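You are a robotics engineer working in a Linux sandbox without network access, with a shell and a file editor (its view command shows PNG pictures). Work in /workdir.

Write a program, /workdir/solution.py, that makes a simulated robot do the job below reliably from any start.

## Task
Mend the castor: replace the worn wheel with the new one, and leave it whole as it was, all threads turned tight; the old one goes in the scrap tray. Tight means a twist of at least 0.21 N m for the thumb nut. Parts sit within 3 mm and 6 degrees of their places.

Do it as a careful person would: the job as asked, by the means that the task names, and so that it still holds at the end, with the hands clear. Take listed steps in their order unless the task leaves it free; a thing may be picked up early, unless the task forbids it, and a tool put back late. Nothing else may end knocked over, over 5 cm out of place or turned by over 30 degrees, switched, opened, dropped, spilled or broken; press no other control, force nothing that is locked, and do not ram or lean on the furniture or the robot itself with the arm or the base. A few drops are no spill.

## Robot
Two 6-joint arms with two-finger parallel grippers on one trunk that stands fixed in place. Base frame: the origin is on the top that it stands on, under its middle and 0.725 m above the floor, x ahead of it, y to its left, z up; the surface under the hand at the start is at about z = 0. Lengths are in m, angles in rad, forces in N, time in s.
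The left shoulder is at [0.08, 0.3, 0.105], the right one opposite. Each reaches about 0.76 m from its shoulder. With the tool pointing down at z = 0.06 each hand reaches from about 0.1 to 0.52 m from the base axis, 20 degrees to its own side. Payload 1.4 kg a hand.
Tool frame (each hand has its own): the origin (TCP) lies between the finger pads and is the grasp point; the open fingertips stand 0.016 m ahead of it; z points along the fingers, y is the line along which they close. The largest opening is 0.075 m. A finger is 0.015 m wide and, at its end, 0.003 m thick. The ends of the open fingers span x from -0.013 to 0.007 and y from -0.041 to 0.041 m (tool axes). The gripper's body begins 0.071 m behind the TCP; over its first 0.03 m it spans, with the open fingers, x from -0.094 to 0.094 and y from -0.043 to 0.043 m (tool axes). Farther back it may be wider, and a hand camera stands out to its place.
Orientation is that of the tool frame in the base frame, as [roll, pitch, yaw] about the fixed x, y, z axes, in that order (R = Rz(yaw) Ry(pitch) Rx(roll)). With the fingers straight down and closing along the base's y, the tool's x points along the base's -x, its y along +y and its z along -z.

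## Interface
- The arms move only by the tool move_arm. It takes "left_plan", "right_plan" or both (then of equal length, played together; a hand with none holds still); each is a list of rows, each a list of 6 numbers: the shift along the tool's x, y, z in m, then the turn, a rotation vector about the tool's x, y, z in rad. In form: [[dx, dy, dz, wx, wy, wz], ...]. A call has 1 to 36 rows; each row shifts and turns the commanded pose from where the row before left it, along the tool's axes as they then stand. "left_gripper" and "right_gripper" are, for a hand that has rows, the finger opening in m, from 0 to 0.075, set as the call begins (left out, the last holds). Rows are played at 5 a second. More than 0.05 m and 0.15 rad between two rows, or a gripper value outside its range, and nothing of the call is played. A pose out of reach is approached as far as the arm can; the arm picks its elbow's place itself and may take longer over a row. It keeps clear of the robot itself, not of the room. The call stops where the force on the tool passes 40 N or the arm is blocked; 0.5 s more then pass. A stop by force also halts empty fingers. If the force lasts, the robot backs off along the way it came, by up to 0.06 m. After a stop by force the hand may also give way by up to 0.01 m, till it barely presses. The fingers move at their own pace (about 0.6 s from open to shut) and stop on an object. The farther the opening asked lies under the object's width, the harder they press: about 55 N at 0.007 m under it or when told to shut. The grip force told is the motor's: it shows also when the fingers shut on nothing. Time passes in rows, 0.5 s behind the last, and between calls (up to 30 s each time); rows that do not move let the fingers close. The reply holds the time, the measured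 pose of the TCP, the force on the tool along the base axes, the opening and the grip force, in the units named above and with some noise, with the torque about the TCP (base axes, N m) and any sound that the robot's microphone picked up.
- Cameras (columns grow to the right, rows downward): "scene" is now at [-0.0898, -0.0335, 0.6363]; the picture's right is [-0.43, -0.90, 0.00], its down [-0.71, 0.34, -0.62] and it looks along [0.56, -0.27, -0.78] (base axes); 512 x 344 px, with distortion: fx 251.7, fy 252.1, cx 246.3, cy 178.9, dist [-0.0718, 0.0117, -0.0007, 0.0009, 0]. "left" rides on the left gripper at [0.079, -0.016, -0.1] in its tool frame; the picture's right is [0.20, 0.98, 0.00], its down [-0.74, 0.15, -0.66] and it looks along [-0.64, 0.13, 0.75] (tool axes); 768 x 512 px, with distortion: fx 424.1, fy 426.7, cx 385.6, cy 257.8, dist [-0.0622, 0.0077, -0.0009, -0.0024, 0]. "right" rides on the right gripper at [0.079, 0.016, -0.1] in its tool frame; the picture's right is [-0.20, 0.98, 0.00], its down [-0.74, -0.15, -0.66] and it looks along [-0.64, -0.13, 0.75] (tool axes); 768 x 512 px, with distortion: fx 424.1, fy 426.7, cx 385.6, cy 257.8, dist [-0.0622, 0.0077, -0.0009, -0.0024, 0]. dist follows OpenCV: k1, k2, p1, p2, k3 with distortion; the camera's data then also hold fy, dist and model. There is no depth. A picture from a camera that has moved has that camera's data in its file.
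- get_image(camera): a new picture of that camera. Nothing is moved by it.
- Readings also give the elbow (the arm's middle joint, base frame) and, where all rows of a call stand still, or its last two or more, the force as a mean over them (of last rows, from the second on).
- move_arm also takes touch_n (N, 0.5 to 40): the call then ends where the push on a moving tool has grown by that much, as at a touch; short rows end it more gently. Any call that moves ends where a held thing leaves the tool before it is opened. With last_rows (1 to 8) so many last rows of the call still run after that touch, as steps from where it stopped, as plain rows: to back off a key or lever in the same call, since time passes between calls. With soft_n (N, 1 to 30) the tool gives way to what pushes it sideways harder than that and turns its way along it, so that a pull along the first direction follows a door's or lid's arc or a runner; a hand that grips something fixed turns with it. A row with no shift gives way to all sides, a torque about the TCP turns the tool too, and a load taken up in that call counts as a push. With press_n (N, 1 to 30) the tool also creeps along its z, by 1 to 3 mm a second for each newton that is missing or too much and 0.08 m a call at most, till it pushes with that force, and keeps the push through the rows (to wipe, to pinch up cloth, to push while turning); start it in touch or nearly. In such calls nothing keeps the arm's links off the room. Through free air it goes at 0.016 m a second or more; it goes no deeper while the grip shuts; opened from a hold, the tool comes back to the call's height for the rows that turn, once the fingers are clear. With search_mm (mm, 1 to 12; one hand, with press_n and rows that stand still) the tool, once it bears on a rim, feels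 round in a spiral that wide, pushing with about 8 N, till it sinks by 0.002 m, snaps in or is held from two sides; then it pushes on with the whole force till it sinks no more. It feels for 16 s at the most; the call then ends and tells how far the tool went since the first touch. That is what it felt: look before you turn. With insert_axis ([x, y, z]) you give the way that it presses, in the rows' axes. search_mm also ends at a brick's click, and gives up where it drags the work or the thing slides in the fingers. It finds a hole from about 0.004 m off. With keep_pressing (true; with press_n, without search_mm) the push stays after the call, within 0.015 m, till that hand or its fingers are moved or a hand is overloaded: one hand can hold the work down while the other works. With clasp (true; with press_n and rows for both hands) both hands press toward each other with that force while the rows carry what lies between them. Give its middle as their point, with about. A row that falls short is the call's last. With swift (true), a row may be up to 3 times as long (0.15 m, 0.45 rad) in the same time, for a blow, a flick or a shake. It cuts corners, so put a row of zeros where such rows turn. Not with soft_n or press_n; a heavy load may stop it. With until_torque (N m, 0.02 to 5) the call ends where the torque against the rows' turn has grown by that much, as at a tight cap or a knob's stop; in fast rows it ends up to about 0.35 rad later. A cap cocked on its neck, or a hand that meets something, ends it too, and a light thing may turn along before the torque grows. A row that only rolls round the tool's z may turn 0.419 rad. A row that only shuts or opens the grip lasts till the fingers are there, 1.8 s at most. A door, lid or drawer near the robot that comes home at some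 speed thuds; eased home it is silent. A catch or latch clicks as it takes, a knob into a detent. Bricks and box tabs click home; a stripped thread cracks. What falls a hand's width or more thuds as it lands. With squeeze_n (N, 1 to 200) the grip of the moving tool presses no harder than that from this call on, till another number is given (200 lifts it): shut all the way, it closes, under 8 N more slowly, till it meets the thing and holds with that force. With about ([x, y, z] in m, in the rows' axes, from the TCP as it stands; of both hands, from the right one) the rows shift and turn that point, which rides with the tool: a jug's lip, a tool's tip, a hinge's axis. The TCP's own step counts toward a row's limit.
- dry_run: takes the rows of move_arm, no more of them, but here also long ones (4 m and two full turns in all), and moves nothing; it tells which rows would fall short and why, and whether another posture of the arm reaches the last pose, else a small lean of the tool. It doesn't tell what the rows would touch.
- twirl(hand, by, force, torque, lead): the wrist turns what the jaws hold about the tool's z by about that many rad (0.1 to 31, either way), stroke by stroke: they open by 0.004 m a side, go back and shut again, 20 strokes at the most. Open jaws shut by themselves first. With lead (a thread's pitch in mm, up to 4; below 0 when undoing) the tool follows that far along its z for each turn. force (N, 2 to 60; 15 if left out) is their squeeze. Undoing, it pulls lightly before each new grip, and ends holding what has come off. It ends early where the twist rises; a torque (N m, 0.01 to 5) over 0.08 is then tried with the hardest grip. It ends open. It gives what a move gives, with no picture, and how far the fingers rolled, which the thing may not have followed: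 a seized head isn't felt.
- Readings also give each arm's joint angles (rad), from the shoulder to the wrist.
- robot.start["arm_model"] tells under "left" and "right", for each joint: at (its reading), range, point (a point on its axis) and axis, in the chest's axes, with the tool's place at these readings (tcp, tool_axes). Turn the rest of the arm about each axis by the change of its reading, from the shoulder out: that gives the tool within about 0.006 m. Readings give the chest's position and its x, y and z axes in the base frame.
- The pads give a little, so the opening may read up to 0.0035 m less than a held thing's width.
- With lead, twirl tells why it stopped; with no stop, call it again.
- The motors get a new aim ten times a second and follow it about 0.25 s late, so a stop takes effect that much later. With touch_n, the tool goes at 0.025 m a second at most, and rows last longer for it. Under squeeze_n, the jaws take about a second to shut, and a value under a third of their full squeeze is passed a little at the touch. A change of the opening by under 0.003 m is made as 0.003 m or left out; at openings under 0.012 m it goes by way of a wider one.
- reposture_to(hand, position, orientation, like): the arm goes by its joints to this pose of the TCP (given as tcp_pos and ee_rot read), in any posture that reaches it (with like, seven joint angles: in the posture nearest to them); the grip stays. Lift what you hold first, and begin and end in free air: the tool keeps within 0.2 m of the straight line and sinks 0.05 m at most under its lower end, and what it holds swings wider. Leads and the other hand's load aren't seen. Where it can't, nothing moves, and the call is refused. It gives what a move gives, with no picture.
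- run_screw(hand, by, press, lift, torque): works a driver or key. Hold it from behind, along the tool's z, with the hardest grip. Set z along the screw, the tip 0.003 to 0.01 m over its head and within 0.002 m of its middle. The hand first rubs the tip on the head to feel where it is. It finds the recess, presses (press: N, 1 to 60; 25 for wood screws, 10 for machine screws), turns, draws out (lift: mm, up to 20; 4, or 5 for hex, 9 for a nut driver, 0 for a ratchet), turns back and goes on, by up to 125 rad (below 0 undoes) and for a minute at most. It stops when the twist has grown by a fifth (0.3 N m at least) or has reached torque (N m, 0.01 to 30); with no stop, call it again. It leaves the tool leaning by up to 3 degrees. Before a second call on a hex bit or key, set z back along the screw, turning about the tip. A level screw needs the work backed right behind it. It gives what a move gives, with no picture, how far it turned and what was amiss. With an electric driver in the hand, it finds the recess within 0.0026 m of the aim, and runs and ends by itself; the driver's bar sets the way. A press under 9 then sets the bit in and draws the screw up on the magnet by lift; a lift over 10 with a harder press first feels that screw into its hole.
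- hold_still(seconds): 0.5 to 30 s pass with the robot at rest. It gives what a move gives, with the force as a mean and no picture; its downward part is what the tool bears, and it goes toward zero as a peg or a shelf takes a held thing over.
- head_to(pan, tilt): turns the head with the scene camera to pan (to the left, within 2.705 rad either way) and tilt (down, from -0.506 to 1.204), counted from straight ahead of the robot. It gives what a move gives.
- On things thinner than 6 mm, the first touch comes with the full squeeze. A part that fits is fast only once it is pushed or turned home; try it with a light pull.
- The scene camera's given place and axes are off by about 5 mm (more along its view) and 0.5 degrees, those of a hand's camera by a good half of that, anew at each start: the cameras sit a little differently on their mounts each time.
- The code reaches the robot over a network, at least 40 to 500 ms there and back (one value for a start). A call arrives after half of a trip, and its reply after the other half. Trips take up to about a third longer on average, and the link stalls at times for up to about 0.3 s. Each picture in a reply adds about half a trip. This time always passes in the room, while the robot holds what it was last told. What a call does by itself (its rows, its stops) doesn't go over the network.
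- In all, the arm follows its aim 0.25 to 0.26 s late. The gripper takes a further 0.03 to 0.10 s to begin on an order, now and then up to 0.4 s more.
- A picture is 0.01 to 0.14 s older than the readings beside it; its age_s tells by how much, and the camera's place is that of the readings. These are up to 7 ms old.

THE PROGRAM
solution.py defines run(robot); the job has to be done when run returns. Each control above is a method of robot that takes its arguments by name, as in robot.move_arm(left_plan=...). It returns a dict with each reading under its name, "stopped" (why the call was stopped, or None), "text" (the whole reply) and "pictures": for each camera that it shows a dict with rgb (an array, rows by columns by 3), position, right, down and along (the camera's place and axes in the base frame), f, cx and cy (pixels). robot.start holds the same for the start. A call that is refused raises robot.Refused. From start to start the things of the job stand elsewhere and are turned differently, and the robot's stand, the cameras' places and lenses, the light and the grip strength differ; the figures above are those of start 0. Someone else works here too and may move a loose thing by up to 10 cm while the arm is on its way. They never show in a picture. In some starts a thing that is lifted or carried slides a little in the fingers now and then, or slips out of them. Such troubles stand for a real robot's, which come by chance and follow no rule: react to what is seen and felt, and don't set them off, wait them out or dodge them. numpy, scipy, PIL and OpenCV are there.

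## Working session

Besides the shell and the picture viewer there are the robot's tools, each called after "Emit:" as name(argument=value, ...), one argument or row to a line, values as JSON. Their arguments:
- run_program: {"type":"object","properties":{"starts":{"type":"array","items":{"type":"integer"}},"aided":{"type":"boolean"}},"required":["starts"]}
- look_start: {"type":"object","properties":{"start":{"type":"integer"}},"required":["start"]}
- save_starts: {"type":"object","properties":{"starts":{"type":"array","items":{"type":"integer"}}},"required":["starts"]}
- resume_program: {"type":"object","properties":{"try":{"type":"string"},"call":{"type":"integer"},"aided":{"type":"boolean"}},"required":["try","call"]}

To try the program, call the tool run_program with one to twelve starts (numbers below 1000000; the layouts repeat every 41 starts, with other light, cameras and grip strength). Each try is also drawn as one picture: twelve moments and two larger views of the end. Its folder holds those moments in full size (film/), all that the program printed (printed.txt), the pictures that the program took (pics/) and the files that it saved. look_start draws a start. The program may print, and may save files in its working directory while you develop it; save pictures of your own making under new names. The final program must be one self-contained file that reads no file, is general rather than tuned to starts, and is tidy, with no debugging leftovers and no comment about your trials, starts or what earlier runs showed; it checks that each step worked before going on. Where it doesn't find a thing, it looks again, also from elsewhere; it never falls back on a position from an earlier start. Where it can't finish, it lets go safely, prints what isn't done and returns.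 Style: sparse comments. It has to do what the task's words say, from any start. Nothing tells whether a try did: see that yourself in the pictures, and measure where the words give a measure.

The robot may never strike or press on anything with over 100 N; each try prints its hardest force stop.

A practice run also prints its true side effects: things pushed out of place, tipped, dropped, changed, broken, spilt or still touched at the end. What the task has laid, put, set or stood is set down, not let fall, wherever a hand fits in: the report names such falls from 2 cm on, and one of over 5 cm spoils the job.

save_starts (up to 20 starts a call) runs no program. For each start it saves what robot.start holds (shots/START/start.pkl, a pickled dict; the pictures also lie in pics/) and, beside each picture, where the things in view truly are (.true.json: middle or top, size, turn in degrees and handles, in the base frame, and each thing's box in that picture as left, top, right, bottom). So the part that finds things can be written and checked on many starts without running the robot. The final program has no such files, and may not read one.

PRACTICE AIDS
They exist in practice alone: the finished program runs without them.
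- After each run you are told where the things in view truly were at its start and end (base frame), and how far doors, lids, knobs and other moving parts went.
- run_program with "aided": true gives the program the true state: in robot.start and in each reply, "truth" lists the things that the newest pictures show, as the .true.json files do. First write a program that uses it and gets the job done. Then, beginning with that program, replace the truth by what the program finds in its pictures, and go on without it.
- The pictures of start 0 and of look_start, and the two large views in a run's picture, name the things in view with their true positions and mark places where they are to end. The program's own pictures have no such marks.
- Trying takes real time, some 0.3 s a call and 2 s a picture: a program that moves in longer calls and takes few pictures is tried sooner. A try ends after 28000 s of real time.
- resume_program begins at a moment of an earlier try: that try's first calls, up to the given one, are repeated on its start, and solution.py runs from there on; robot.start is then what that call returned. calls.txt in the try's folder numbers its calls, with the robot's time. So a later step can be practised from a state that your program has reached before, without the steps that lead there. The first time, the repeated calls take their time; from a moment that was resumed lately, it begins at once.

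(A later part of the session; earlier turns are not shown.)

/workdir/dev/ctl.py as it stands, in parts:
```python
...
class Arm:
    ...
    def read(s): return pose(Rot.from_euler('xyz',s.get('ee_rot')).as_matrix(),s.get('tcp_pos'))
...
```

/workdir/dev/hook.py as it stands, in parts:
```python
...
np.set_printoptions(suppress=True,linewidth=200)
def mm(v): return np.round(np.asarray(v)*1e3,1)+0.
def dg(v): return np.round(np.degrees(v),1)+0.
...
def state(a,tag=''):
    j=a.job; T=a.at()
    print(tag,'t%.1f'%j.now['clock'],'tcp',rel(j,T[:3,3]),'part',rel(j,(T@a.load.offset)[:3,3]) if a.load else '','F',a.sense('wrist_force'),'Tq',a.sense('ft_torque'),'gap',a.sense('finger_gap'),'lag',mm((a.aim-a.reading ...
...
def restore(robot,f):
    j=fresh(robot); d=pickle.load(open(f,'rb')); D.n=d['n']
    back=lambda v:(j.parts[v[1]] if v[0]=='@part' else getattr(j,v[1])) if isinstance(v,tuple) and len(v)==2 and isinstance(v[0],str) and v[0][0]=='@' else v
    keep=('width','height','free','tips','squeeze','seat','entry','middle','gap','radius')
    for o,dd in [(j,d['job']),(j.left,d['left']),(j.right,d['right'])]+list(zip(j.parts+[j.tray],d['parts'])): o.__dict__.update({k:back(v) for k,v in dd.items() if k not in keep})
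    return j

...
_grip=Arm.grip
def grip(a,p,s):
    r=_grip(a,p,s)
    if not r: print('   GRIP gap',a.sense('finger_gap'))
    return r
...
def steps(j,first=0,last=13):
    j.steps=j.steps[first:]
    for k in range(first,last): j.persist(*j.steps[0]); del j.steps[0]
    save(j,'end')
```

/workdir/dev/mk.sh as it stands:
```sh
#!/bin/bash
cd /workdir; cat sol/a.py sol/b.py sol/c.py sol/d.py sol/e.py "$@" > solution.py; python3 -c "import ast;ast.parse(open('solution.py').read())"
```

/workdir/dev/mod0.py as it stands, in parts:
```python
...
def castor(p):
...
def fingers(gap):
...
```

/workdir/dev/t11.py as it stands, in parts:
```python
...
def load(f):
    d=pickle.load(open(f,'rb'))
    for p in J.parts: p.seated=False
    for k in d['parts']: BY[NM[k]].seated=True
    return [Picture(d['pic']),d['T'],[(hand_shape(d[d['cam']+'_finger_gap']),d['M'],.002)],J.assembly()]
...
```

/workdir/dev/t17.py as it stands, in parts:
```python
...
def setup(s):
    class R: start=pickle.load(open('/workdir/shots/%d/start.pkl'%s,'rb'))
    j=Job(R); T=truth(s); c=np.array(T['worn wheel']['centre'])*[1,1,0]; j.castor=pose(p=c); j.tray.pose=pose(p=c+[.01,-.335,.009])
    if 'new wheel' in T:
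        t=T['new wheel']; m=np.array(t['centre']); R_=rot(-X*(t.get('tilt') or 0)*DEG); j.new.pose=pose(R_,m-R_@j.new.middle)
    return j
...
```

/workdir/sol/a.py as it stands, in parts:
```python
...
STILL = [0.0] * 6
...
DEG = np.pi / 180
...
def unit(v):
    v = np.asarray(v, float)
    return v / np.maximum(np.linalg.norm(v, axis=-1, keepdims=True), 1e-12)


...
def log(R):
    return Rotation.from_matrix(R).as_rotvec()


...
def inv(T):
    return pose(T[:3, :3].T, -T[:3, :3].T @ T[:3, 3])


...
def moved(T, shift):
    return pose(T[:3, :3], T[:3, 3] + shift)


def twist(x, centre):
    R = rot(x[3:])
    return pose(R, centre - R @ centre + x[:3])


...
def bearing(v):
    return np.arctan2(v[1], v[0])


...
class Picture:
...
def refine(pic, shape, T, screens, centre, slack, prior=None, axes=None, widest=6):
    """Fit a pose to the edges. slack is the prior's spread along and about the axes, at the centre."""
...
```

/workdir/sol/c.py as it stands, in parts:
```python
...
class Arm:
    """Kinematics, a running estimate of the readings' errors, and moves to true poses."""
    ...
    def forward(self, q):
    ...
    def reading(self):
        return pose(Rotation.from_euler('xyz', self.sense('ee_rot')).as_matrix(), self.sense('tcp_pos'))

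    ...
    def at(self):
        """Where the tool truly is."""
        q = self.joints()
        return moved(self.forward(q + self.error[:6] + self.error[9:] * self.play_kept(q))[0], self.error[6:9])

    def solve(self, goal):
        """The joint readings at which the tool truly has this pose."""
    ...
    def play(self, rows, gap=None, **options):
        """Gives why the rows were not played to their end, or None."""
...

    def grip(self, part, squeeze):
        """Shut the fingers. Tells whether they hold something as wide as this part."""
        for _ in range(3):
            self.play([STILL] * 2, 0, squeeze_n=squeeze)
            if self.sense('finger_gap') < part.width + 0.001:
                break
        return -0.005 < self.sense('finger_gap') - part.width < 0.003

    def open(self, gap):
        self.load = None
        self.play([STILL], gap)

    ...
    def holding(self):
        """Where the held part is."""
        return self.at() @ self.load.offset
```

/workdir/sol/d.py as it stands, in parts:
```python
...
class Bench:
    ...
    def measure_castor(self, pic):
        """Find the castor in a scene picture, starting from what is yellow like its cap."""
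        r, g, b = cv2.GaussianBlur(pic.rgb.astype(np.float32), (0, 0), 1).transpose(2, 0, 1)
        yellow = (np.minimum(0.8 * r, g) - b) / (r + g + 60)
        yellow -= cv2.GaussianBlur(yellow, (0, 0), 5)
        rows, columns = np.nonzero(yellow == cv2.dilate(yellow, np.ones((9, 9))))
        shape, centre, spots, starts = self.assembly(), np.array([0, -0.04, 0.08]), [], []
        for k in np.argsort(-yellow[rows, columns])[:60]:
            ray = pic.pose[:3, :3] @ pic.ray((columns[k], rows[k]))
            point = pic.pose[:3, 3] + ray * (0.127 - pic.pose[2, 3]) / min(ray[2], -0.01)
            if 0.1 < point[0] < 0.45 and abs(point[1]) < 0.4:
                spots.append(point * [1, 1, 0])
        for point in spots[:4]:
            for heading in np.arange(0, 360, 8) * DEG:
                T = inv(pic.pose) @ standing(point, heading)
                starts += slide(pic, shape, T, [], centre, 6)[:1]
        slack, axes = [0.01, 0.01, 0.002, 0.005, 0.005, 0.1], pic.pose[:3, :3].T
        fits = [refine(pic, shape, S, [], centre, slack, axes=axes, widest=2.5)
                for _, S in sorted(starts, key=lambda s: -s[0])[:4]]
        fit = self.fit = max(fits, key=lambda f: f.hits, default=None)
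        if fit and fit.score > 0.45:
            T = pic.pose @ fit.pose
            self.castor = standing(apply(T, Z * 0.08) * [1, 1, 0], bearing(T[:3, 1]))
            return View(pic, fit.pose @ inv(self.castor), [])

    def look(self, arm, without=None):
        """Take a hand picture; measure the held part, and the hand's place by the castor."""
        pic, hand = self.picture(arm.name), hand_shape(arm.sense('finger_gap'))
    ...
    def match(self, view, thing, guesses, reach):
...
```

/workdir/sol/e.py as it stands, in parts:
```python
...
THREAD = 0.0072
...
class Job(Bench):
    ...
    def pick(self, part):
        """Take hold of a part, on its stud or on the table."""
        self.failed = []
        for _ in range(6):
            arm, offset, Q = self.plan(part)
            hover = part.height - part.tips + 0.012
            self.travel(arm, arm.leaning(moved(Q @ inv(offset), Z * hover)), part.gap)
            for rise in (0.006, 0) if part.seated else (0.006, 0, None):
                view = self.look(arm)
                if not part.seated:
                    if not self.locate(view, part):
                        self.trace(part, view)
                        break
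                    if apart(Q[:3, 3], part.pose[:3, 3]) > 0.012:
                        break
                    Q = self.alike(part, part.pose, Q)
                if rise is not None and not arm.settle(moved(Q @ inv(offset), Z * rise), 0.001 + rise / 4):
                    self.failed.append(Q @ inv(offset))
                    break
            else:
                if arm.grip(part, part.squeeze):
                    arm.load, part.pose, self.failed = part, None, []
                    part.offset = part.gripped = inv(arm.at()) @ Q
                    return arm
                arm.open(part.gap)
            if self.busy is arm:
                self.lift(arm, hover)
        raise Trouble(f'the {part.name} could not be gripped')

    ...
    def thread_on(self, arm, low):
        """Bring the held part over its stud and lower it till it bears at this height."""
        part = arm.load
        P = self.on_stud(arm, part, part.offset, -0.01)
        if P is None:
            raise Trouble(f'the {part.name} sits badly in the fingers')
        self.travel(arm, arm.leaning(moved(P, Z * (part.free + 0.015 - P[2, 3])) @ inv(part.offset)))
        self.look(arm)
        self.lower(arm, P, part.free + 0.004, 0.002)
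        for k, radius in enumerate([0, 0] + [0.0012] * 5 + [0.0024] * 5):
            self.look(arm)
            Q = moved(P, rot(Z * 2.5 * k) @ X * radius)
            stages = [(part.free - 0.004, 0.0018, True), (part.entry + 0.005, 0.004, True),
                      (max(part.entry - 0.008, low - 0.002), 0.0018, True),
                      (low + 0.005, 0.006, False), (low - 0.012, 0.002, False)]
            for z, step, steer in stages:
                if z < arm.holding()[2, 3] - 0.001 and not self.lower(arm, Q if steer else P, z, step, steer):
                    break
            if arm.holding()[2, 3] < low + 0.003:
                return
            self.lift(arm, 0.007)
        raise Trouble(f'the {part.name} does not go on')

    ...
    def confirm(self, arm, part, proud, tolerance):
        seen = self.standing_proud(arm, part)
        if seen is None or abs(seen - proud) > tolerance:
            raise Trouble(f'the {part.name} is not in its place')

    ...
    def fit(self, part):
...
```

View /workdir/pics/m.png

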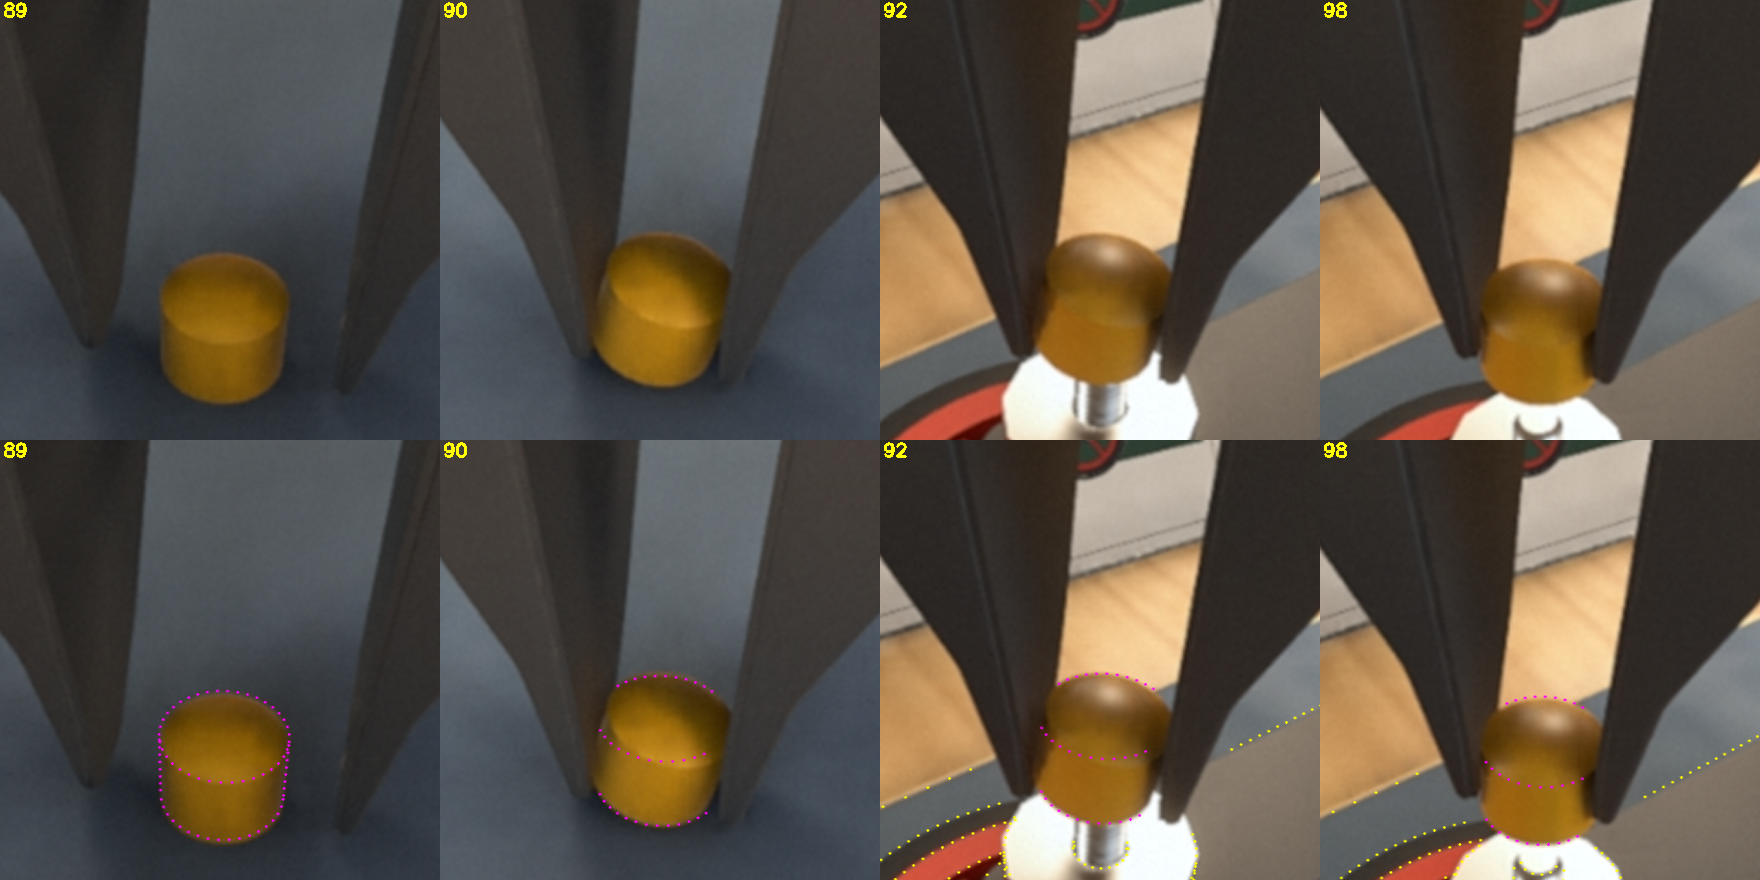

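```bash
cd /workdir && grep -n -B6 -A12 "slipped" runs/027_start1/printed.txt | cut -c1-200; grep -h -E "\| (cap|axle nut|rear nut|spacer|side plate|new wheel|worn wheel)" runs/029_*/printed.txt runs/027_*/printed.txt | wc -l; cat > dev/slides.py <<'E'
import sys,re,glob,numpy as np
for d in sorted(glob.glob('/workdir/runs/%03d_*'%int(sys.argv[1]))):
    last=None
    for l in open(d+'/printed.txt'):
        if 'picked gap' in l: last=None
        m=re.match(r'(L\d+).*\| (.*) ([\d.]+)/(\d+) off \[(.*?)\]',l)
        if m:
            o=np.array(m[5].split(),float)
            if last is not None and np.abs(o-last).max()>1.0: print(d.split('_')[-1],m[1],m[2],m[3],last,'->',o)
            last=o
E
python3 dev/slides.py 29; python3 dev/slides.py 27
cat > dev/t20.py <<'E'
import sys; A=sys.argv[1:]; sys.argv=sys.argv[:1]
exec(open('/workdir/dev/t17.py').read().split("if __name__")[0])
from PIL import Image
import os
for d in sorted(glob.glob('/workdir/runs/02[79]_*')):
    f=sorted(glob.glob(d+'/pics/*scene*.png')); 
    if not f: print(d,os.listdir(d+'/pics')[:5]); continue
    f=f[1] if len(f)>1 and '000' in f[0] else f[0]; m=json.load(open(f[:-4]+'.json')); m['rgb']=np.array(Image.open(f).convert('RGB'))
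    j=setup(0); j.castor=None; t0=time.time(); v=j.measure_castor(Picture(m)); print(f.split('runs/')[1],np.round(j.castor[:2,3],4),round(bearing(j.castor[:3,1])/DEG-90,1),round(j.fit.score,2),round(j.fit.hits),round(time.time()-t0,1))
E
python3 dev/t20.py
```

```text
123-  loc   new wheel 0.78/322 at [-20.1 353.1   4.8] tilt [ 1.7 -1.4] hd 97.8
124-L45 l t648 sc 0.33/12 inn [0. 0. 0.] 0.0 tcp [-19.1 349.8  52.7]
125-  loc   new wheel 0.83/336 at [-20.1 353.4   4.4] tilt [ 1.7 -1.4] hd 101.1
126-  picked gap 34.8 off [ 7.8  0.7 48.3]
127-L46 l t651 sc 0.67/18 inn [0. 0. 0.] 0.0 tcp [-18.2 349.7  53.2] | new wheel 0.83/329 off [ 7.8  0.4 48.5] at [-19.7 353.5   4.2] tilt [ 1.5 -1.5]
128-  lift None -> [-19.4 352.6  23.8] F [-0.6  0.9 -4.1]
129:Trying again: the new wheel slipped out of the fingers.
130-RECOVER new wheel
131-SAVED r47 657.2
132-     truth new wheel [-15. 353.  31.] -80.0 0
133-     truth worn wheel [   7. -340.   35.] -150.0 0
134-  lift None -> [-18.  347.6 234.5] F [-1.3 -0.6 -3.1]
135-L47 l t667 sc 0.72/351 inn [-1.8 -1.5  0.3] 0.1 tcp [ -6.5   4.8 179.9]
136-  proud new wheel None 0.14/62
137-L48 l t673 sc 0.87/61 inn [ 0.4 -1.1  0.3] 0.4 tcp [-55.1 331.4 179.5]
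138-  loc   new wheel 0.85/471 at [-15.9 354.    6.1] tilt [ 1.3 -1.2] hd -2.6
139-     truth new wheel [ -9. 354.  31.] -78.0 0
140-     truth worn wheel [   7. -340.   35.] -150.0 0
141-PLAN new wheel left lean 12.0 at [-15.9 354.    6.1] yaw 60.0
526
start58 L75 rear nut 0.60 [ 0.1 -0.2 17.4] -> [ 0.  -0.2 19.9]
start72 L56 new wheel 0.85 [16.4 -0.1 47.1] -> [18.2 -0.6 46.1]
start72 L57 new wheel 0.84 [18.2 -0.6 46.1] -> [19.3 -0.9 45.3]
start72 L59 new wheel 0.84 [19.5 -0.9 45.2] -> [20.7 -1.3 44.3]
start72 L60 new wheel 0.66 [20.7 -1.3 44.3] -> [22.2 -1.1 43.2]
start75 L64 side plate 0.64 [ 0.3 -0.1 18.3] -> [ 1.  -0.1 16.4]
start24 L73 rear nut 0.58 [-1.  -0.2 16.6] -> [-0.6 -0.2 15.2]
start6 L12 cap 0.90 [ 1.5 -0.1 17.9] -> [-0.4  0.4 21.2]
start6 L42 worn wheel 0.77 [13.   0.  48.2] -> [14.5 -0.1 54.7]
start6 L92 cap 0.88 [-0.8 -0.1 16.2] -> [-2.5  0.4 19.1]
027_start1/pics/010_scene.png [0.2522 0.0438] 0.2 0.64 867 6.0
027_start24/pics/010_scene.png [ 0.3001 -0.1119] -0.0 0.72 944 5.9
027_start38/pics/009_scene.png [ 0.2436 -0.063 ] -0.2 0.67 884 5.7
027_start6/pics/009_scene.png [0.3075 0.0803] -0.7 0.68 900 6.1
029_start43/pics/010_scene.png [ 0.302  -0.1104] -0.3 0.7 924 5.8
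029_start45/pics/009_scene.png [ 0.2554 -0.0168] -0.1 0.71 944 5.6
029_start46/pics/009_scene.png [0.3101 0.0865] 5.3 0.52 685 5.9
029_start48/pics/010_scene.png [0.3025 0.086 ] -0.4 0.64 849 5.5
029_start51/pics/009_scene.png [ 0.2927 -0.0125] -0.3 0.61 799 5.6
029_start55/pics/010_scene.png [0.2546 0.0324] -0.0 0.67 897 6.4
029_start58/pics/009_scene.png [ 0.2932 -0.0635] 0.0 0.7 912 6.0
029_start59/pics/010_scene.png [ 0.3005 -0.0119] 0.5 0.68 891 5.7
029_start62/pics/009_scene.png [0.2954 0.0888] -1.0 0.62 829 6.0
029_start72/pics/009_scene.png [ 0.2963 -0.1119] -0.1 0.75 982 6.2
029_start75/pics/009_scene.png [ 0.2457 -0.0621] -0.0 0.7 925 5.5
029_start78/pics/009_scene.png [0.3037 0.0402] -0.2 0.69 903 5.7
```

```bash
cd /workdir && grep -B4 -A10 "^L75 " runs/029_start58/printed.txt | cut -c1-190;  grep -B6 -A8 "^L64 " runs/029_start75/printed.txt | cut -c1-190; for d in runs/029_*; do echo $d $(grep -c "lower False" $d/printed.txt) $(awk '/^STEP/{s=$2} /lower False/{n[s]++} END{for(k=6;k<12;k++) printf "%d ",n[k]}' $d/printed.txt); done
```

```text
  loc   rear nut 0.69/75 at [  88.  -198.9    8. ] tilt [ 0.  -0.2] hd 66.5
  picked gap 27.1 off [ 0.2  0.1 17.5]
L74 r t754 sc 0.85/68 inn [0.  0.2 0. ] 0.1 tcp [  87.3 -200.5   25.4] | rear nut 0.75/58 off [ 0.1 -0.2 17.4] at [  88.3 -198.8    8. ] tilt [-0.3 -0.3]
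  lift None -> [  88.6 -198.4   25.5] F [ 0.8  0.9 -2.9]
L75 r t762 sc 0.72/501 inn [0.1 0.1 0.2] 0.2 tcp [ -4.3 -89.6 151.5] | rear nut 0.60/47 off [ 0.  -0.2 19.9] at [ -2.3 -88.5 131.7] tilt [-3.1 -2.3]
  lower True -> [ -0.4 -87.1 123. ] F [1.6 1.9 0.2]
L76 r t766 sc 0.73/483 inn [ 0.6 -0.1  0.6] 0.2 tcp [ -0.7 -87.6 143.5] | rear nut 0.58/46 off [ 0.  -0.2 19.9] at [  0.2 -87.2 123.7] tilt [-0.2 -0.3]
  lower True -> [  0.1 -88.2 114.8] F [3.6 1.5 0.5]
  lower True -> [  0.8 -88.2 110.7] F [5.1 2.7 4.6]
  lower False -> [  0.8 -88.2 109.8] F [ 4.1  2.  13.5]
  lift None -> [  0.6 -88.9 153.4] F [-2.4 -0.8 -2.2]
L77 r t779 sc 0.70/532 inn [-1.   1.   0.3] 0.2 tcp [ -0.4 -87.9 153.8]
  proud rear nut 7.3 0.63/70
L78 r t780 sc 0.70/529 inn [0.5 0.1 0. ] 0.2 tcp [  0.2 -87.8 153.7]
L79 r t782 sc 0.69/507 inn [ 0.4 -1.3 -0.4] 0.2 tcp [ -0.4 -88.6 135.1]
  loc   side plate 0.64/78 at [ 34.2 121.5   5.7] tilt [ 1.8 -1.2] hd 118.4
L62 r t688 sc 0.82/62 inn [ 0.1 -0.2  0.8] 0.1 tcp [ 35.8 119.4  25.3]
  loc   side plate 0.62/77 at [ 34.6 120.6   6.9] tilt [ 2.1 -0.1] hd 118.2
  picked gap 33.0 off [ 0.7  1.9 18.7]
L63 r t691 sc 0.82/61 inn [-0.1  0.1  0.2] 0.1 tcp [ 36.7 120.7  25.7] | side plate 0.64/63 off [ 0.3 -0.1 18.3] at [ 36.1 121.9   7.4] tilt [ 0.9 -1. ]
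  lift None -> [ 36.8 123.2  25.2] F [ 0.5  0.3 -1.9]
L64 r t699 sc 0.80/220 inn [-0.7  0.8  0.7] 0.3 tcp [ -0.2 -43.  161.6] | side plate 0.64/61 off [ 1.  -0.1 16.4] at [ -0.1 -42.8 145.1] tilt [0.2 0.8]
  lower True -> [  0.  -44.2 132. ] F [0.8 0.3 1.1]
L65 r t706 sc 0.82/224 inn [0.1 0.  0.4] 0.1 tcp [  0.1 -44.7 148.8] | side plate 0.63/61 off [ 1.2 -0.1 16.2] at [  0.1 -44.4 132.6] tilt [0. 0.]
  lower True -> [  0.8 -43.4 123.8] F [ 0.5 -0.5 -0.1]
  lower True -> [ -0.2 -43.9 111.2] F [0.8 1.6 0.9]
  lower True -> [ -0.2 -44.2  98.3] F [2.1 1.6 1.7]
  lower False -> [ -0.6 -44.3  93.2] F [ 2.7  2.6 11.4]
  lift None -> [ -0.8 -43.5 130.1] F [-0.3 -1.6 -2.5]
L66 r t727 sc 0.72/370 inn [ 0.7 -0.8  0. ] 0.2 tcp [ -0.1 -44.3 130.1]
runs/029_start43 14 2 1 1 2 1 1
runs/029_start45 13 1 1 1 1 1 2
runs/029_start46 13 1 2 1 1 1 1
runs/029_start48 14 3 1 1 1 1 1
runs/029_start51 12 1 1 1 1 1 1
runs/029_start55 13 1 2 1 1 1 1
runs/029_start58 19 8 1 1 1 1 1
runs/029_start59 22 3 1 1 9 1 1
runs/029_start62 14 1 2 1 1 2 1
runs/029_start72 40 28 1 1 1 2 1
runs/029_start75 14 3 1 1 1 1 1
runs/029_start78 13 1 1 1 1 1 2
```

```bash
cd /workdir && awk '/^STEP 9/{p=1} /^STEP 10/{p=0} p' runs/029_start59/printed.txt | cut -c1-190 | head -56; awk '/^STEP 6/{p=1} /^STEP 7/{p=0} p' runs/029_start58/printed.txt | cut -c1-190 | sed -n '3p;10,50p'
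```

```text
STEP 9 fit rear nut t773 real 726 cpu 66
SAVED s9 772.6
PLAN rear nut right lean 6.0 at [  90.7 -200.3    6.3] yaw 60.0
L66 r t779 sc 0.76/101 inn [ 0.9 -0.3 -1.1] 0.3 tcp [  90.5 -203.4   49.9]
  loc   rear nut 0.71/79 at [  90.8 -200.2    5. ] tilt [ 0.1 -0.3] hd 74.0
L67 r t782 sc 0.66/53 inn [-0.4  0.5  0.3] 0.1 tcp [  88.7 -203.2   31.6]
  loc   rear nut 0.72/79 at [  89.8 -199.7    5.4] tilt [ 0.1 -0.3] hd 74.0
L68 r t785 sc 0.80/53 inn [ 0.5  0.3 -0.1] 0.1 tcp [  89.1 -201.2   23.9]
  loc   rear nut 0.70/75 at [  90.  -198.3    5.8] tilt [ 0.3 -0.3] hd 74.0
  picked gap 27.3 off [-1.7 -0.2 18.4]
L69 r t788 sc 0.81/64 inn [ 0.3 -0.2  0.8] 0.3 tcp [  89.2 -202.    24.7] | rear nut 0.75/58 off [-1.4 -0.3 18.7] at [  90.3 -198.8    6.3] tilt [ 0.  -0.3]
  lift None -> [  89.7 -199.8   25.9] F [-0.5  0.1 -2.4]
L70 r t796 sc 0.66/450 inn [-0.6  0.8  0.9] 0.1 tcp [ -3.9 -88.2 151.7] | rear nut 0.63/48 off [-1.4 -0.1 18.6] at [ -1.4 -86.4 133.3] tilt [0.3 0.2]
  lower True -> [  0.8 -88.2 121.8] F [2.  1.4 1.6]
L71 r t802 sc 0.66/436 inn [-0.1  0.2  0.4] 0.1 tcp [ -1.8 -89.7 140.6] | rear nut 0.58/44 off [-1.4 -0.2 18.7] at [  0.7 -87.9 122.2] tilt [0.2 0.2]
  lower True -> [  0.7 -88.4 117.1] F [-1.9 -1.1  4.1]
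  lower False -> [  0.4 -88.2 117.1] F [1.1 2.6 8.4]
  lift None -> [ -0.1 -87.3 123.2] F [-3.1 -2.2 -2.9]
L72 r t811 sc 0.66/436 inn [ 0.5 -0.8  0.2] 0.3 tcp [ -2.1 -90.  141.8] | rear nut 0.57/44 off [-1.4 -0.2 18.6] at [  0.5 -88.2 123.3] tilt [0.1 0.1]
  lower True -> [  0.6 -88.2 117. ] F [ 2.2  1.7 10.2]
  lower False -> [  0.8 -88.3 116.9] F [ 2.8  1.8 12.6]
  lift None -> [  0.1 -87.6 123.2] F [-2.5 -2.5 -2.4]
L73 r t821 sc 0.66/435 inn [ 0.3 -0.2 -0.1] 0.1 tcp [ -2.1 -89.6 141.6] | rear nut 0.57/43 off [-1.4 -0.1 18.6] at [  0.5 -87.8 123.2] tilt [0.1 0.2]
  lower True -> [  0.5 -89.3 117. ] F [2.9 1.9 9.9]
  lower False -> [  0.8 -89.6 116.7] F [ 1.7  1.9 11.5]
  lift None -> [  0.1 -88.6 122.7] F [-1.5 -1.9 -2.6]
L74 r t832 sc 0.65/434 inn [-0.2  0.3  0.1] 0.1 tcp [ -2.7 -90.1 141.2] | rear nut 0.58/44 off [-1.4 -0.1 18.6] at [ -0.1 -88.3 122.8] tilt [0.1 0.2]
  lower True -> [  0.7 -87.2 117.2] F [1.2 1.7 5.9]
  lower False -> [  0.6 -86.9 116.6] F [-0.6 -0.1 10.4]
  lift None -> [ -0.1 -86.3 123.3] F [-2.3 -2.2 -2.5]
L75 r t842 sc 0.65/433 inn [ 0.3 -0.1  0.2] 0.1 tcp [ -2.3 -88.2 141.9] | rear nut 0.57/43 off [-1.4 -0.2 18.6] at [  0.2 -86.5 123.5] tilt [0.2 0.4]
  lower True -> [ -1.  -89.2 117.1] F [2.9 2.6 8.8]
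  lower False -> [ -0.9 -89.2 116.4] F [ 0.2  0.7 14.7]
  lift None -> [ -1.8 -88.2 122.3] F [-0.5 -0.9 -2.6]
L76 r t853 sc 0.65/428 inn [-0.1 -0.1 -0.3] 0.1 tcp [ -4.5 -90.  140.5] | rear nut 0.58/44 off [-1.4 -0.1 18.6] at [ -2.  -88.2 122.1] tilt [0.3 0.5]
  lower True -> [  1.5 -88.5 117. ] F [2.2 2.7 7.5]
  lower False -> [  1.2 -88.6 116.8] F [ 1.   1.8 11. ]
  lift None -> [  0.2 -87.9 123.2] F [-1.5 -1.5 -0.9]
L77 r t862 sc 0.65/433 inn [0.  0.1 0.4] 0.1 tcp [ -2.4 -89.5 142. ] | rear nut 0.58/44 off [-1.4 -0.2 18.6] at [  0.1 -87.9 123.5] tilt [0.2 0.6]
  lower True -> [ -0.5 -87.6 117. ] F [3.2 1.8 9.8]
  lower False -> [ -0.6 -87.3 116.5] F [ 2.3  1.1 14.3]
  lift None -> [ -0.6 -86.6 123.3] F [-3.1 -1.9 -1.6]
L78 r t872 sc 0.65/430 inn [-0.1 -0.2  0.1] 0.0 tcp [ -3.3 -88.5 141.8] | rear nut 0.58/44 off [-1.4 -0.2 18.6] at [ -0.7 -86.8 123.4] tilt [-0.1  0.6]
  lower True -> [  0.9 -90.9 117.5] F [1.5 3.1 6.8]
  lower False -> [  0.9 -90.6 117. ] F [ 2.2  1.3 11.2]
  lift None -> [  0.8 -90.4 123.1] F [-1.4 -0.9 -1.3]
L79 r t883 sc 0.66/434 inn [0.  0.4 0. ] 0.1 tcp [ -1.8 -91.6 141.5] | rear nut 0.61/46 off [-1.4 -0.2 18.6] at [  0.9 -90.  123. ] tilt [-0.1  0.7]
  lower True -> [  1.4 -85.8 116.3] F [2.3 0.2 1.6]
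  lower True -> [  2.2 -86.9 110.6] F [ 2.1  1.2 -1.7]
  lower False -> [  2.6 -87.4 109.2] F [ 3.2  2.  12.3]
  lift None -> [ -1.6 -87.6 152.2] F [-3.1 -3.4 -1.7]
L80 r t899 sc 0.63/488 inn [-0.2  0.  -0.1] 0.1 tcp [ -1.8 -87.6 152.1]
  proud rear nut 7.3 0.61/67
L81 r t901 sc 0.61/479 inn [-0.1  1.3  0.4] 0.3 tcp [ -0.4 -87.6 154.4]
L82 r t903 sc 0.62/467 inn [ 0.2 -0.7 -0.1] 0.0 tcp [ -0.3 -89.3 135.6]
   ! stopped in row 11 (right hand): the torque grew by the amount asked; the commanded pose is now the measured one []
PLAN new wheel left lean 18.0 at [ -0.3 436.8  10.2] yaw 0.0
  picked gap 33.0 off [ 9.3  0.3 49.9]
L46 l t528 sc 0.46/8 inn [0. 0. 0.] 0.0 tcp [ -0.4 431.9  57.2] | new wheel 0.70/264 off [ 8.9  0.3 50.5] at [  5.5 435.2   6.4] tilt [ 1.2 -1.3]
  lift None -> [  3.1 434.9  23.3] F [ 0.7 -0.3 -4.7]
L47 l t537 sc 0.76/56 inn [ 0.3  0.3 -0.7] 0.1 tcp [ -5.    8.9 189.8] | new wheel 0.72/274 off [ 8.7  0.2 50.6] at [ -1.5   3.2 138.9] tilt [ 0.8 -0.4]
  lower True -> [ -0.1   0.6 129.2] F [ 2.4 -3.5  0.9]
L48 l t542 sc 0.74/66 inn [0.9 0.2 0. ] 0.1 tcp [ -2.7   6.3 180.1] | new wheel 0.72/275 off [ 8.7  0.2 50.7] at [  0.9   0.7 129. ] tilt [ 0.7 -0.6]
  lower True -> [ -0.8   1.5 121.8] F [ 3.7 -4.7  0.5]
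  lower True -> [-1.   0.2 95. ] F [ 5.4 -6.4  1.7]
  lower False -> [-0.6 -0.4 92.6] F [ 1.2 -2.2 10.1]
  lift None -> [-0.6  0.7 99.2] F [-2.3  2.5 -3.2]
L49 l t558 sc 0.67/77 inn [-0.7  0.8 -0.6] 0.2 tcp [ -5.1   7.7 149.6] | new wheel 0.75/285 off [ 8.7  0.3 50.7] at [-1.4  1.7 98.6] tilt [ 0.5 -0.1]
  lower False -> [-0.9  1.3 92.2] F [ 1.1 -1.8  9.4]
  lift None -> [-1.8  1.8 95.5] F [-1.3  1.  -4.4]
L50 l t566 sc 0.68/80 inn [ 0.4  0.4 -0.2] 0.1 tcp [ -5.    7.7 146.3] | new wheel 0.74/283 off [ 8.7  0.2 50.7] at [-1.4  2.2 95.3] tilt [ 0.7 -0.7]
  lower False -> [-1.1  1.9 91. ] F [-4.4  5.7  9. ]
  lift None -> [-1.4  2.4 96.4] F [ 1.3 -3.7 -1.2]
L51 l t574 sc 0.68/81 inn [0.8 0.  0.2] 0.1 tcp [ -3.9   7.5 147.7] | new wheel 0.73/276 off [ 8.7  0.2 50.7] at [-0.6  2.4 96.6] tilt [ 0.9 -1.2]
  lower False -> [-0.1  2.3 92. ] F [ 2.  -2.4 10.1]
  lift None -> [-0.2  2.3 97.9] F [-2.9  4.1 -5.1]
L52 l t580 sc 0.67/79 inn [-0.8  0.1 -0.3] 0.1 tcp [ -5.    8.2 148.6] | new wheel 0.75/284 off [ 8.7  0.2 50.8] at [-1.1  2.3 97.6] tilt [ 0.4 -0.2]
  lower False -> [-2.2  1.3 91.5] F [ 0.6  0.5 13.2]
  lift None -> [-2.3  1.3 97.1] F [-3.2  3.2 -5.1]
L53 l t589 sc 0.68/79 inn [0.7 0.4 0. ] 0.1 tcp [ -5.3   7.3 148.1] | new wheel 0.75/284 off [ 8.7  0.3 50.7] at [-1.6  1.8 97.1] tilt [ 0.5 -0.8]
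  lower False -> [ 0.1  2.5 91.2] F [-2.2  2.3 11.4]
  lift None -> [-0.6  2.4 97.3] F [-3.5  3.8 -4.2]
L54 l t598 sc 0.71/83 inn [-0.9  1.6  0. ] 0.3 tcp [ -4.8   9.6 148.5] | new wheel 0.75/286 off [ 8.7  0.3 50.7] at [-1.6  4.2 97.4] tilt [ 1.1 -0.8]
  lower False -> [-2.3  2.7 91.7] F [ 0.4  0.6 13.6]
  lift None -> [-2.4  2.9 96.3] F [-2.8  3.1 -5.8]
L55 l t606 sc 0.71/83 inn [ 0.4  2.  -0.1] 0.3 tcp [ -5.4  10.4 147.3] | new wheel 0.74/281 off [ 8.7  0.3 50.7] at [-2.1  5.  96.2] tilt [ 1.  -0.9]
  lower True -> [-1.3  1.7 84.1] F [ 0.5 -0.3  0.8]
  lower True -> [-0.5  1.9 39.3] F [ 2.9 -4.5 -1.6]
  lower False -> [-0.3  2.1 35.8] F [ 1.7 -1.9 11.7]
  lift None -> [ -4.3   7.5 111.9] F [-2.   3.  -1.4]
L56 l t629 sc 0.72/439 inn [ 0.3 -1.9  0. ] 0.3 tcp [ -4.    5.6 112. ]
  proud new wheel 0.1 0.78/287
     truth new wheel [ 0.  0. 59.] -34.0 0
     truth worn wheel [  13. -334.   35.] -157.0 0
```

```bash
cd /workdir && cat > dev/cn.sh <<'E'
#!/bin/bash
# list call numbers of saved states: cn.sh RUN START
d=$(ls -d /workdir/runs/$(printf %03d $1)_start$2 | head -1)
python3 - $d <<'P'
import sys,os
d=sys.argv[1]; L=[l.split() for l in open(d+'/calls.txt') if l.strip()[0].isdigit()]
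f=d+'/log.txt' if os.path.exists(d+'/log.txt') else d+'/printed.txt'
out=[]
for l in open(f):
    if l.startswith('SAVED'):
        _,n,t=l.split(); k=[i for i,c in enumerate(L) if c[3]!='get_image' and float(c[1])<=float(t)+.051][-1]; out.append('%s:%s'%(n,L[k][0]))
print(d.split('/')[-1],*out)
P
E
dev/cn.sh 29 59; dev/cn.sh 29 72; dev/cn.sh 29 58
python3 - <<'E'
def sub(f,a,b):
    s=open(f).read(); assert s.count(a)==1,(f,a,s.count(a)); open(f,'w').write(s.replace(a,b))
# logs go to a file
sub('dev/hook.py',"def mm(v)","""_print=print; _log=open('log.txt','w')
def print(*a,**k):
    _print(*a,file=_log,flush=True)
    if str(a[0]).startswith(('Trying','Stopped','The ','@')): _print(*a)
def mm(v)""")
sub('sol/d.py',"""        fit = self.fit = max(fits, key=lambda f: f.hits, default=None)
        if fit and fit.score > 0.45:
""","""        fit = max(fits, key=lambda f: f.hits, default=None)
        if fit:
            turned = (fit.pose @ twist(np.r_[0, 0, 0, 0, 0, a * DEG], centre) for a in np.arange(-7, 7.1, 0.7))
            fit = max((refine(pic, shape, S, [], centre, slack, axes=axes, widest=4) for S in turned),
                      key=lambda f: f.hits)
        self.fit = fit
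        if fit and fit.score > 0.45:
""")
sub('sol/c.py',"""    def grip(self, part, squeeze):
        \"\"\"Shut the fingers. Tells whether they hold something as wide as this part.\"\"\"
""","""    def grip(self, part, squeeze, over=0.003):
        \"\"\"Shut the fingers. Tells whether they hold something as wide as this part.\"\"\"
""")
sub('sol/c.py',"part.width < 0.003","part.width < over")
sub('sol/c.py',"""    def open(self, gap):""","""    def feel(self):
        \"\"\"Press lightly downward and feel round for a hole. Tells whether the tool sank.\"\"\"
        T = self.at()
        down = inv(self.reading()) @ self.forward(self.solve(moved(T, -0.02 * Z)))[0]
        self.play([STILL] * 10, press_n=8, search_mm=4, insert_axis=unit(down[:3, 3]).tolist())
        return self.at()[2, 3] < T[2, 3] - 0.002

    def open(self, gap):""")
sub('sol/e.py',"""                if arm.grip(part, part.squeeze):
""","""                if not part.seated:
                    arm.grip(part, 6)
                if arm.grip(part, part.squeeze, -0.0002):
""")
sub('sol/e.py',"""                if z < arm.holding()[2, 3] - 0.001 and not self.lower(arm, Q if steer else P, z, step, steer):
                    break
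""","""                if z < arm.holding()[2, 3] - 0.001 and not self.lower(arm, Q if steer else P, z, step, steer):
                    if arm.holding()[2, 3] < low + 0.003 or not arm.feel():
                        break
""")
sub('sol/e.py',"if seen is None or abs(seen - proud) > tolerance:","if seen is None or not -0.004 < seen - proud < tolerance:")
sub('dev/hook.py',"def grip(a,p,s):\n    r=_grip(a,p,s)","def grip(a,p,*s):\n    r=_grip(a,p,*s)")
open('dev/hook.py','a').write('''
_feel=Arm.feel
def feel(a):
    state(a,'  feel from'); r=_feel(a); state(a,'  feel %s'%r); return r
Arm.feel=feel
''')
E
python3 dev/t20.py
cat > dev/e14.py <<'E'

def run(robot):
    j=restore(robot,'/workdir/runs/029_start72/s6.state'); 
    for p in j.parts: p.gripped=p.offset
    j.failed=[]
    for a in j.arms: a.snapped=False
    lower=Job.lower
    def low2(self,arm,P,low,step,steer=True):
        if steer and low>0.1: P=moved(P,np.array([0.0015,-0.0015,0]))
        return lower(self,arm,P,low,step,steer)
    Job.lower=low2
    j.screw=lambda n: setattr(n,'proud',THREAD)
    steps(j,6,11)
E
dev/mk.sh dev/hook.py dev/e14.py
```

```text
029_start59 s0:33 s1:60 s2:142 s3:227 s4:252 s5:282 s6:321 s7:390 s8:438 s9:484 s10:654 s11:750 s12:802
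029_start72 s0:33 s1:61 s2:143 s3:225 s4:252 s5:280 s6:316 r60:437 r80:571 s7:650 s8:699 s9:742 s10:836 s11:938 s12:978
029_start58 s0:33 s1:59 s2:141 s3:222 s4:250 s5:278 s6:313 s7:420 s8:473 s9:516 s10:606 s11:702 s12:742
027_start1/pics/010_scene.png [0.2526 0.0437] 0.3 0.65 883 7.7
027_start24/pics/010_scene.png [ 0.3002 -0.1119] 0.0 0.73 945 8.3
027_start38/pics/009_scene.png [ 0.2434 -0.063 ] -0.2 0.67 886 8.5
027_start6/pics/009_scene.png [0.3073 0.0803] -0.7 0.68 900 8.2
029_start43/pics/010_scene.png [ 0.3032 -0.1108] -0.2 0.73 955 8.4
029_start45/pics/009_scene.png [ 0.2554 -0.0168] -0.1 0.71 948 8.6
029_start46/pics/009_scene.png [0.3079 0.0859] -0.1 0.66 870 9.1
029_start48/pics/010_scene.png [0.3029 0.0859] -0.4 0.64 848 8.7
029_start51/pics/009_scene.png [ 0.2931 -0.0126] 0.4 0.68 893 7.8
029_start55/pics/010_scene.png [0.2548 0.0324] 0.1 0.69 917 9.0
029_start58/pics/009_scene.png [ 0.2933 -0.0635] 0.0 0.7 914 8.1
029_start59/pics/010_scene.png [ 0.3005 -0.0118] 0.5 0.68 895 8.4
029_start62/pics/009_scene.png [0.2962 0.0891] 0.3 0.7 923 8.4
029_start72/pics/009_scene.png [ 0.2965 -0.112 ] -0.1 0.75 982 8.7
029_start75/pics/009_scene.png [ 0.2462 -0.0622] 0.0 0.7 930 8.1
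029_start78/pics/009_scene.png [0.3037 0.0402] -0.2 0.69 906 8.5
```

Emit:
resume_program(
  try="029_start72",
  call=316,
  aided=true,
)

```text
start 72: the program crashed; ended at 552 s after 0 calls; force stops 0; side effects: none; picture: runs/030_start72/film.png
truly, at the start (base frame, m): new wheel middle [0.28, 0.358, 0.028], turned -105.0 degrees; side plate middle [0.3, -0.159, 0.099], turned -90.0 degrees; thumb nut middle [0.3, -0.203, 0.111], turned -90.0 degrees; thumb nut middle [0.3, -0.115, 0.111], turned -90.0 degrees; yellow axle cap middle [0.3, -0.115, 0.126], turned -90.0 degrees; worn wheel middle [0.3, -0.115, 0.059], turned -90.0 degrees; castor fork in its holder middle [0.3, -0.178, 0.068], turned -90.0 degrees; scrap tray middle [0.31, -0.45, 0.023], turned -90.0 degrees; repair board middle [0.32, -0.115, 0.005], turned -90.0 degrees; castor leaflet middle [0.58, -0.083, 0.133], turned -82.0 degrees; yut throwing stick middle [0.43, 0.582, 0.046], turned -90.0 degrees; yut throwing stick middle [0.43, 0.614, 0.046], turned -90.0 degrees; game tray middle [0.43, 0.63, 0.05], turned -180.0 degrees; yut throwing stick middle [0.43, 0.646, 0.046], turned -90.0 degrees; yut throwing stick middle [0.43, 0.678, 0.046], turned -90.0 degrees; new year envelope middle [0.65, 0.65, 0.036], its own corners [[0.597, 0.564, 0.035], [0.687, 0.556, 0.035], [0.703, 0.736, 0.035], [0.613, 0.744, 0.035]], 100% lying open
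truly, at the end (base frame, m): new wheel middle [0.28, 0.358, 0.028], turned -105.0 degrees; white spacer middle [0.317, 0.004, 0.015], turned -109.0 degrees; side plate middle [0.156, -0.016, 0.005], turned -107.0 degrees; thumb nut middle [0.388, -0.316, 0.016], turned 80.0 degrees; thumb nut middle [0.263, 0.005, 0.016], turned 62.0 degrees; yellow axle cap middle [0.155, -0.134, 0.008], turned -5.0 degrees; worn wheel middle [0.312, -0.45, 0.035], turned -157.0 degrees; scrap tray top [0.31, -0.45, 0.013], turned -90.0 degrees; scrap tray middle [0.31, -0.45, 0.023], turned -90.0 degrees; castor fork in its holder middle [0.3, -0.178, 0.068], turned -90.0 degrees; yut throwing stick middle [0.43, 0.582, 0.046], turned -90.0 degrees; repair board middle [0.32, -0.115, 0.005], turned -90.0 degrees; yut throwing stick middle [0.43, 0.614, 0.046], turned -90.0 degrees; game tray middle [0.43, 0.63, 0.05], turned -180.0 degrees; yut throwing stick middle [0.43, 0.646, 0.046], turned -90.0 degrees; yut throwing stick middle [0.43, 0.678, 0.046], turned -90.0 degrees
Traceback (most recent call last):
  File "solution.py", line 1579, in run
    steps(j,6,11)
    ~~~~~^^^^^^^^
  File "solution.py", line 1560, in steps
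    for k in range(first,last): j.persist(*j.steps[0]); del j.steps[0]
                                ~~~~~~~~~^^^^^^^^^^^^^
  File "solution.py", line 1550, in persist
    k=13-len(j.steps); print('STEP',k,f.__name__,p.name,'t%.0f'%j.now['clock'],'real %.0f'%(time.time()-D.t0),'cpu %.0f'%time.process_time()); save(j,'s%d'%k)
                                                                                                                                               ~~~~^^^^^^^^^^^
  File "solution.py", line 1514, in save
    pickle.dump(dict(job=plain(j),left=plain(j.left),right=plain(j.right),parts=[plain(p) for p in j.parts+[j.tray]],n=D.n),open(name+'.state','wb')); print('SAVED',name,j.now['clock'])
    ~~~~~~~~~~~^^^^^^^^^^^^^^^^^^^^^^^^^^^^^^^^^^^^^^^^^^^^^^^^^^^^^^^^^^^^^^^^^^^^^^^^^^^^^^^^^^^^^^^^^^^^^^^^^^^^^^^^^^^^^^^^^^^^^^^^^^^^^^^^^^^^^^
AttributeError: Can't get local object 'run.<locals>.<lambda>'
```

```bash
cd /workdir && sed -i "s/    j.screw=lambda n: setattr(n,'proud',THREAD)/    Job.screw=lambda j,n: None/" dev/e14.py && dev/mk.sh dev/hook.py dev/e14.py
```

```text
(no output)
```

Emit:
resume_program(
  try="029_start72",
  call=316,
  aided=true,
)

```text
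start 72: the program ran to its end; ended at 882 s after 216 calls; force stops 0; side effects: none; picture: runs/031_start72/film.png
truly, at the start (base frame, m): new wheel middle [0.28, 0.358, 0.028], turned -105.0 degrees; side plate middle [0.3, -0.159, 0.099], turned -90.0 degrees; thumb nut middle [0.3, -0.203, 0.111], turned -90.0 degrees; thumb nut middle [0.3, -0.115, 0.111], turned -90.0 degrees; yellow axle cap middle [0.3, -0.115, 0.126], turned -90.0 degrees; worn wheel middle [0.3, -0.115, 0.059], turned -90.0 degrees; castor fork in its holder middle [0.3, -0.178, 0.068], turned -90.0 degrees; scrap tray middle [0.31, -0.45, 0.023], turned -90.0 degrees; repair board middle [0.32, -0.115, 0.005], turned -90.0 degrees; castor leaflet middle [0.58, -0.083, 0.133], turned -82.0 degrees; yut throwing stick middle [0.43, 0.582, 0.046], turned -90.0 degrees; yut throwing stick middle [0.43, 0.614, 0.046], turned -90.0 degrees; game tray middle [0.43, 0.63, 0.05], turned -180.0 degrees; yut throwing stick middle [0.43, 0.646, 0.046], turned -90.0 degrees; yut throwing stick middle [0.43, 0.678, 0.046], turned -90.0 degrees; new year envelope middle [0.65, 0.65, 0.036], its own corners [[0.597, 0.564, 0.035], [0.687, 0.556, 0.035], [0.703, 0.736, 0.035], [0.613, 0.744, 0.035]], 100% lying open
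truly, at the end (base frame, m): new wheel middle [0.3, -0.115, 0.059], turned -179.0 degrees; white spacer middle [0.3, -0.115, 0.087], turned -119.0 degrees; side plate middle [0.3, -0.159, 0.099], turned -90.0 degrees; thumb nut middle [0.3, -0.203, 0.118], turned 168.0 degrees; thumb nut middle [0.3, -0.115, 0.118], turned 44.0 degrees; yellow axle cap middle [0.155, -0.134, 0.008], turned -5.0 degrees; worn wheel middle [0.312, -0.45, 0.035], turned -157.0 degrees; scrap tray top [0.31, -0.45, 0.013], turned -90.0 degrees; castor fork in its holder middle [0.3, -0.178, 0.068], turned -90.0 degrees; repair board middle [0.32, -0.115, 0.005], turned -90.0 degrees; castor leaflet middle [0.58, -0.083, 0.133], turned -82.0 degrees; scrap tray middle [0.31, -0.45, 0.023], turned -90.0 degrees; yut throwing stick middle [0.43, 0.614, 0.046], turned -90.0 degrees; game tray middle [0.43, 0.63, 0.05], turned -180.0 degrees; yut throwing stick middle [0.43, 0.646, 0.046], turned -90.0 degrees; yut throwing stick middle [0.43, 0.678, 0.046], turned -90.0 degrees
truly, parts that move: ginger sweet carton back flap turns from 0 (shut) to 108 (open) degrees: 106 at the start, 106 to 106 on the way, 106 at the end
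Trying again: the left arm was stopped: left hand out of reach, approached as far as the arm can.
```

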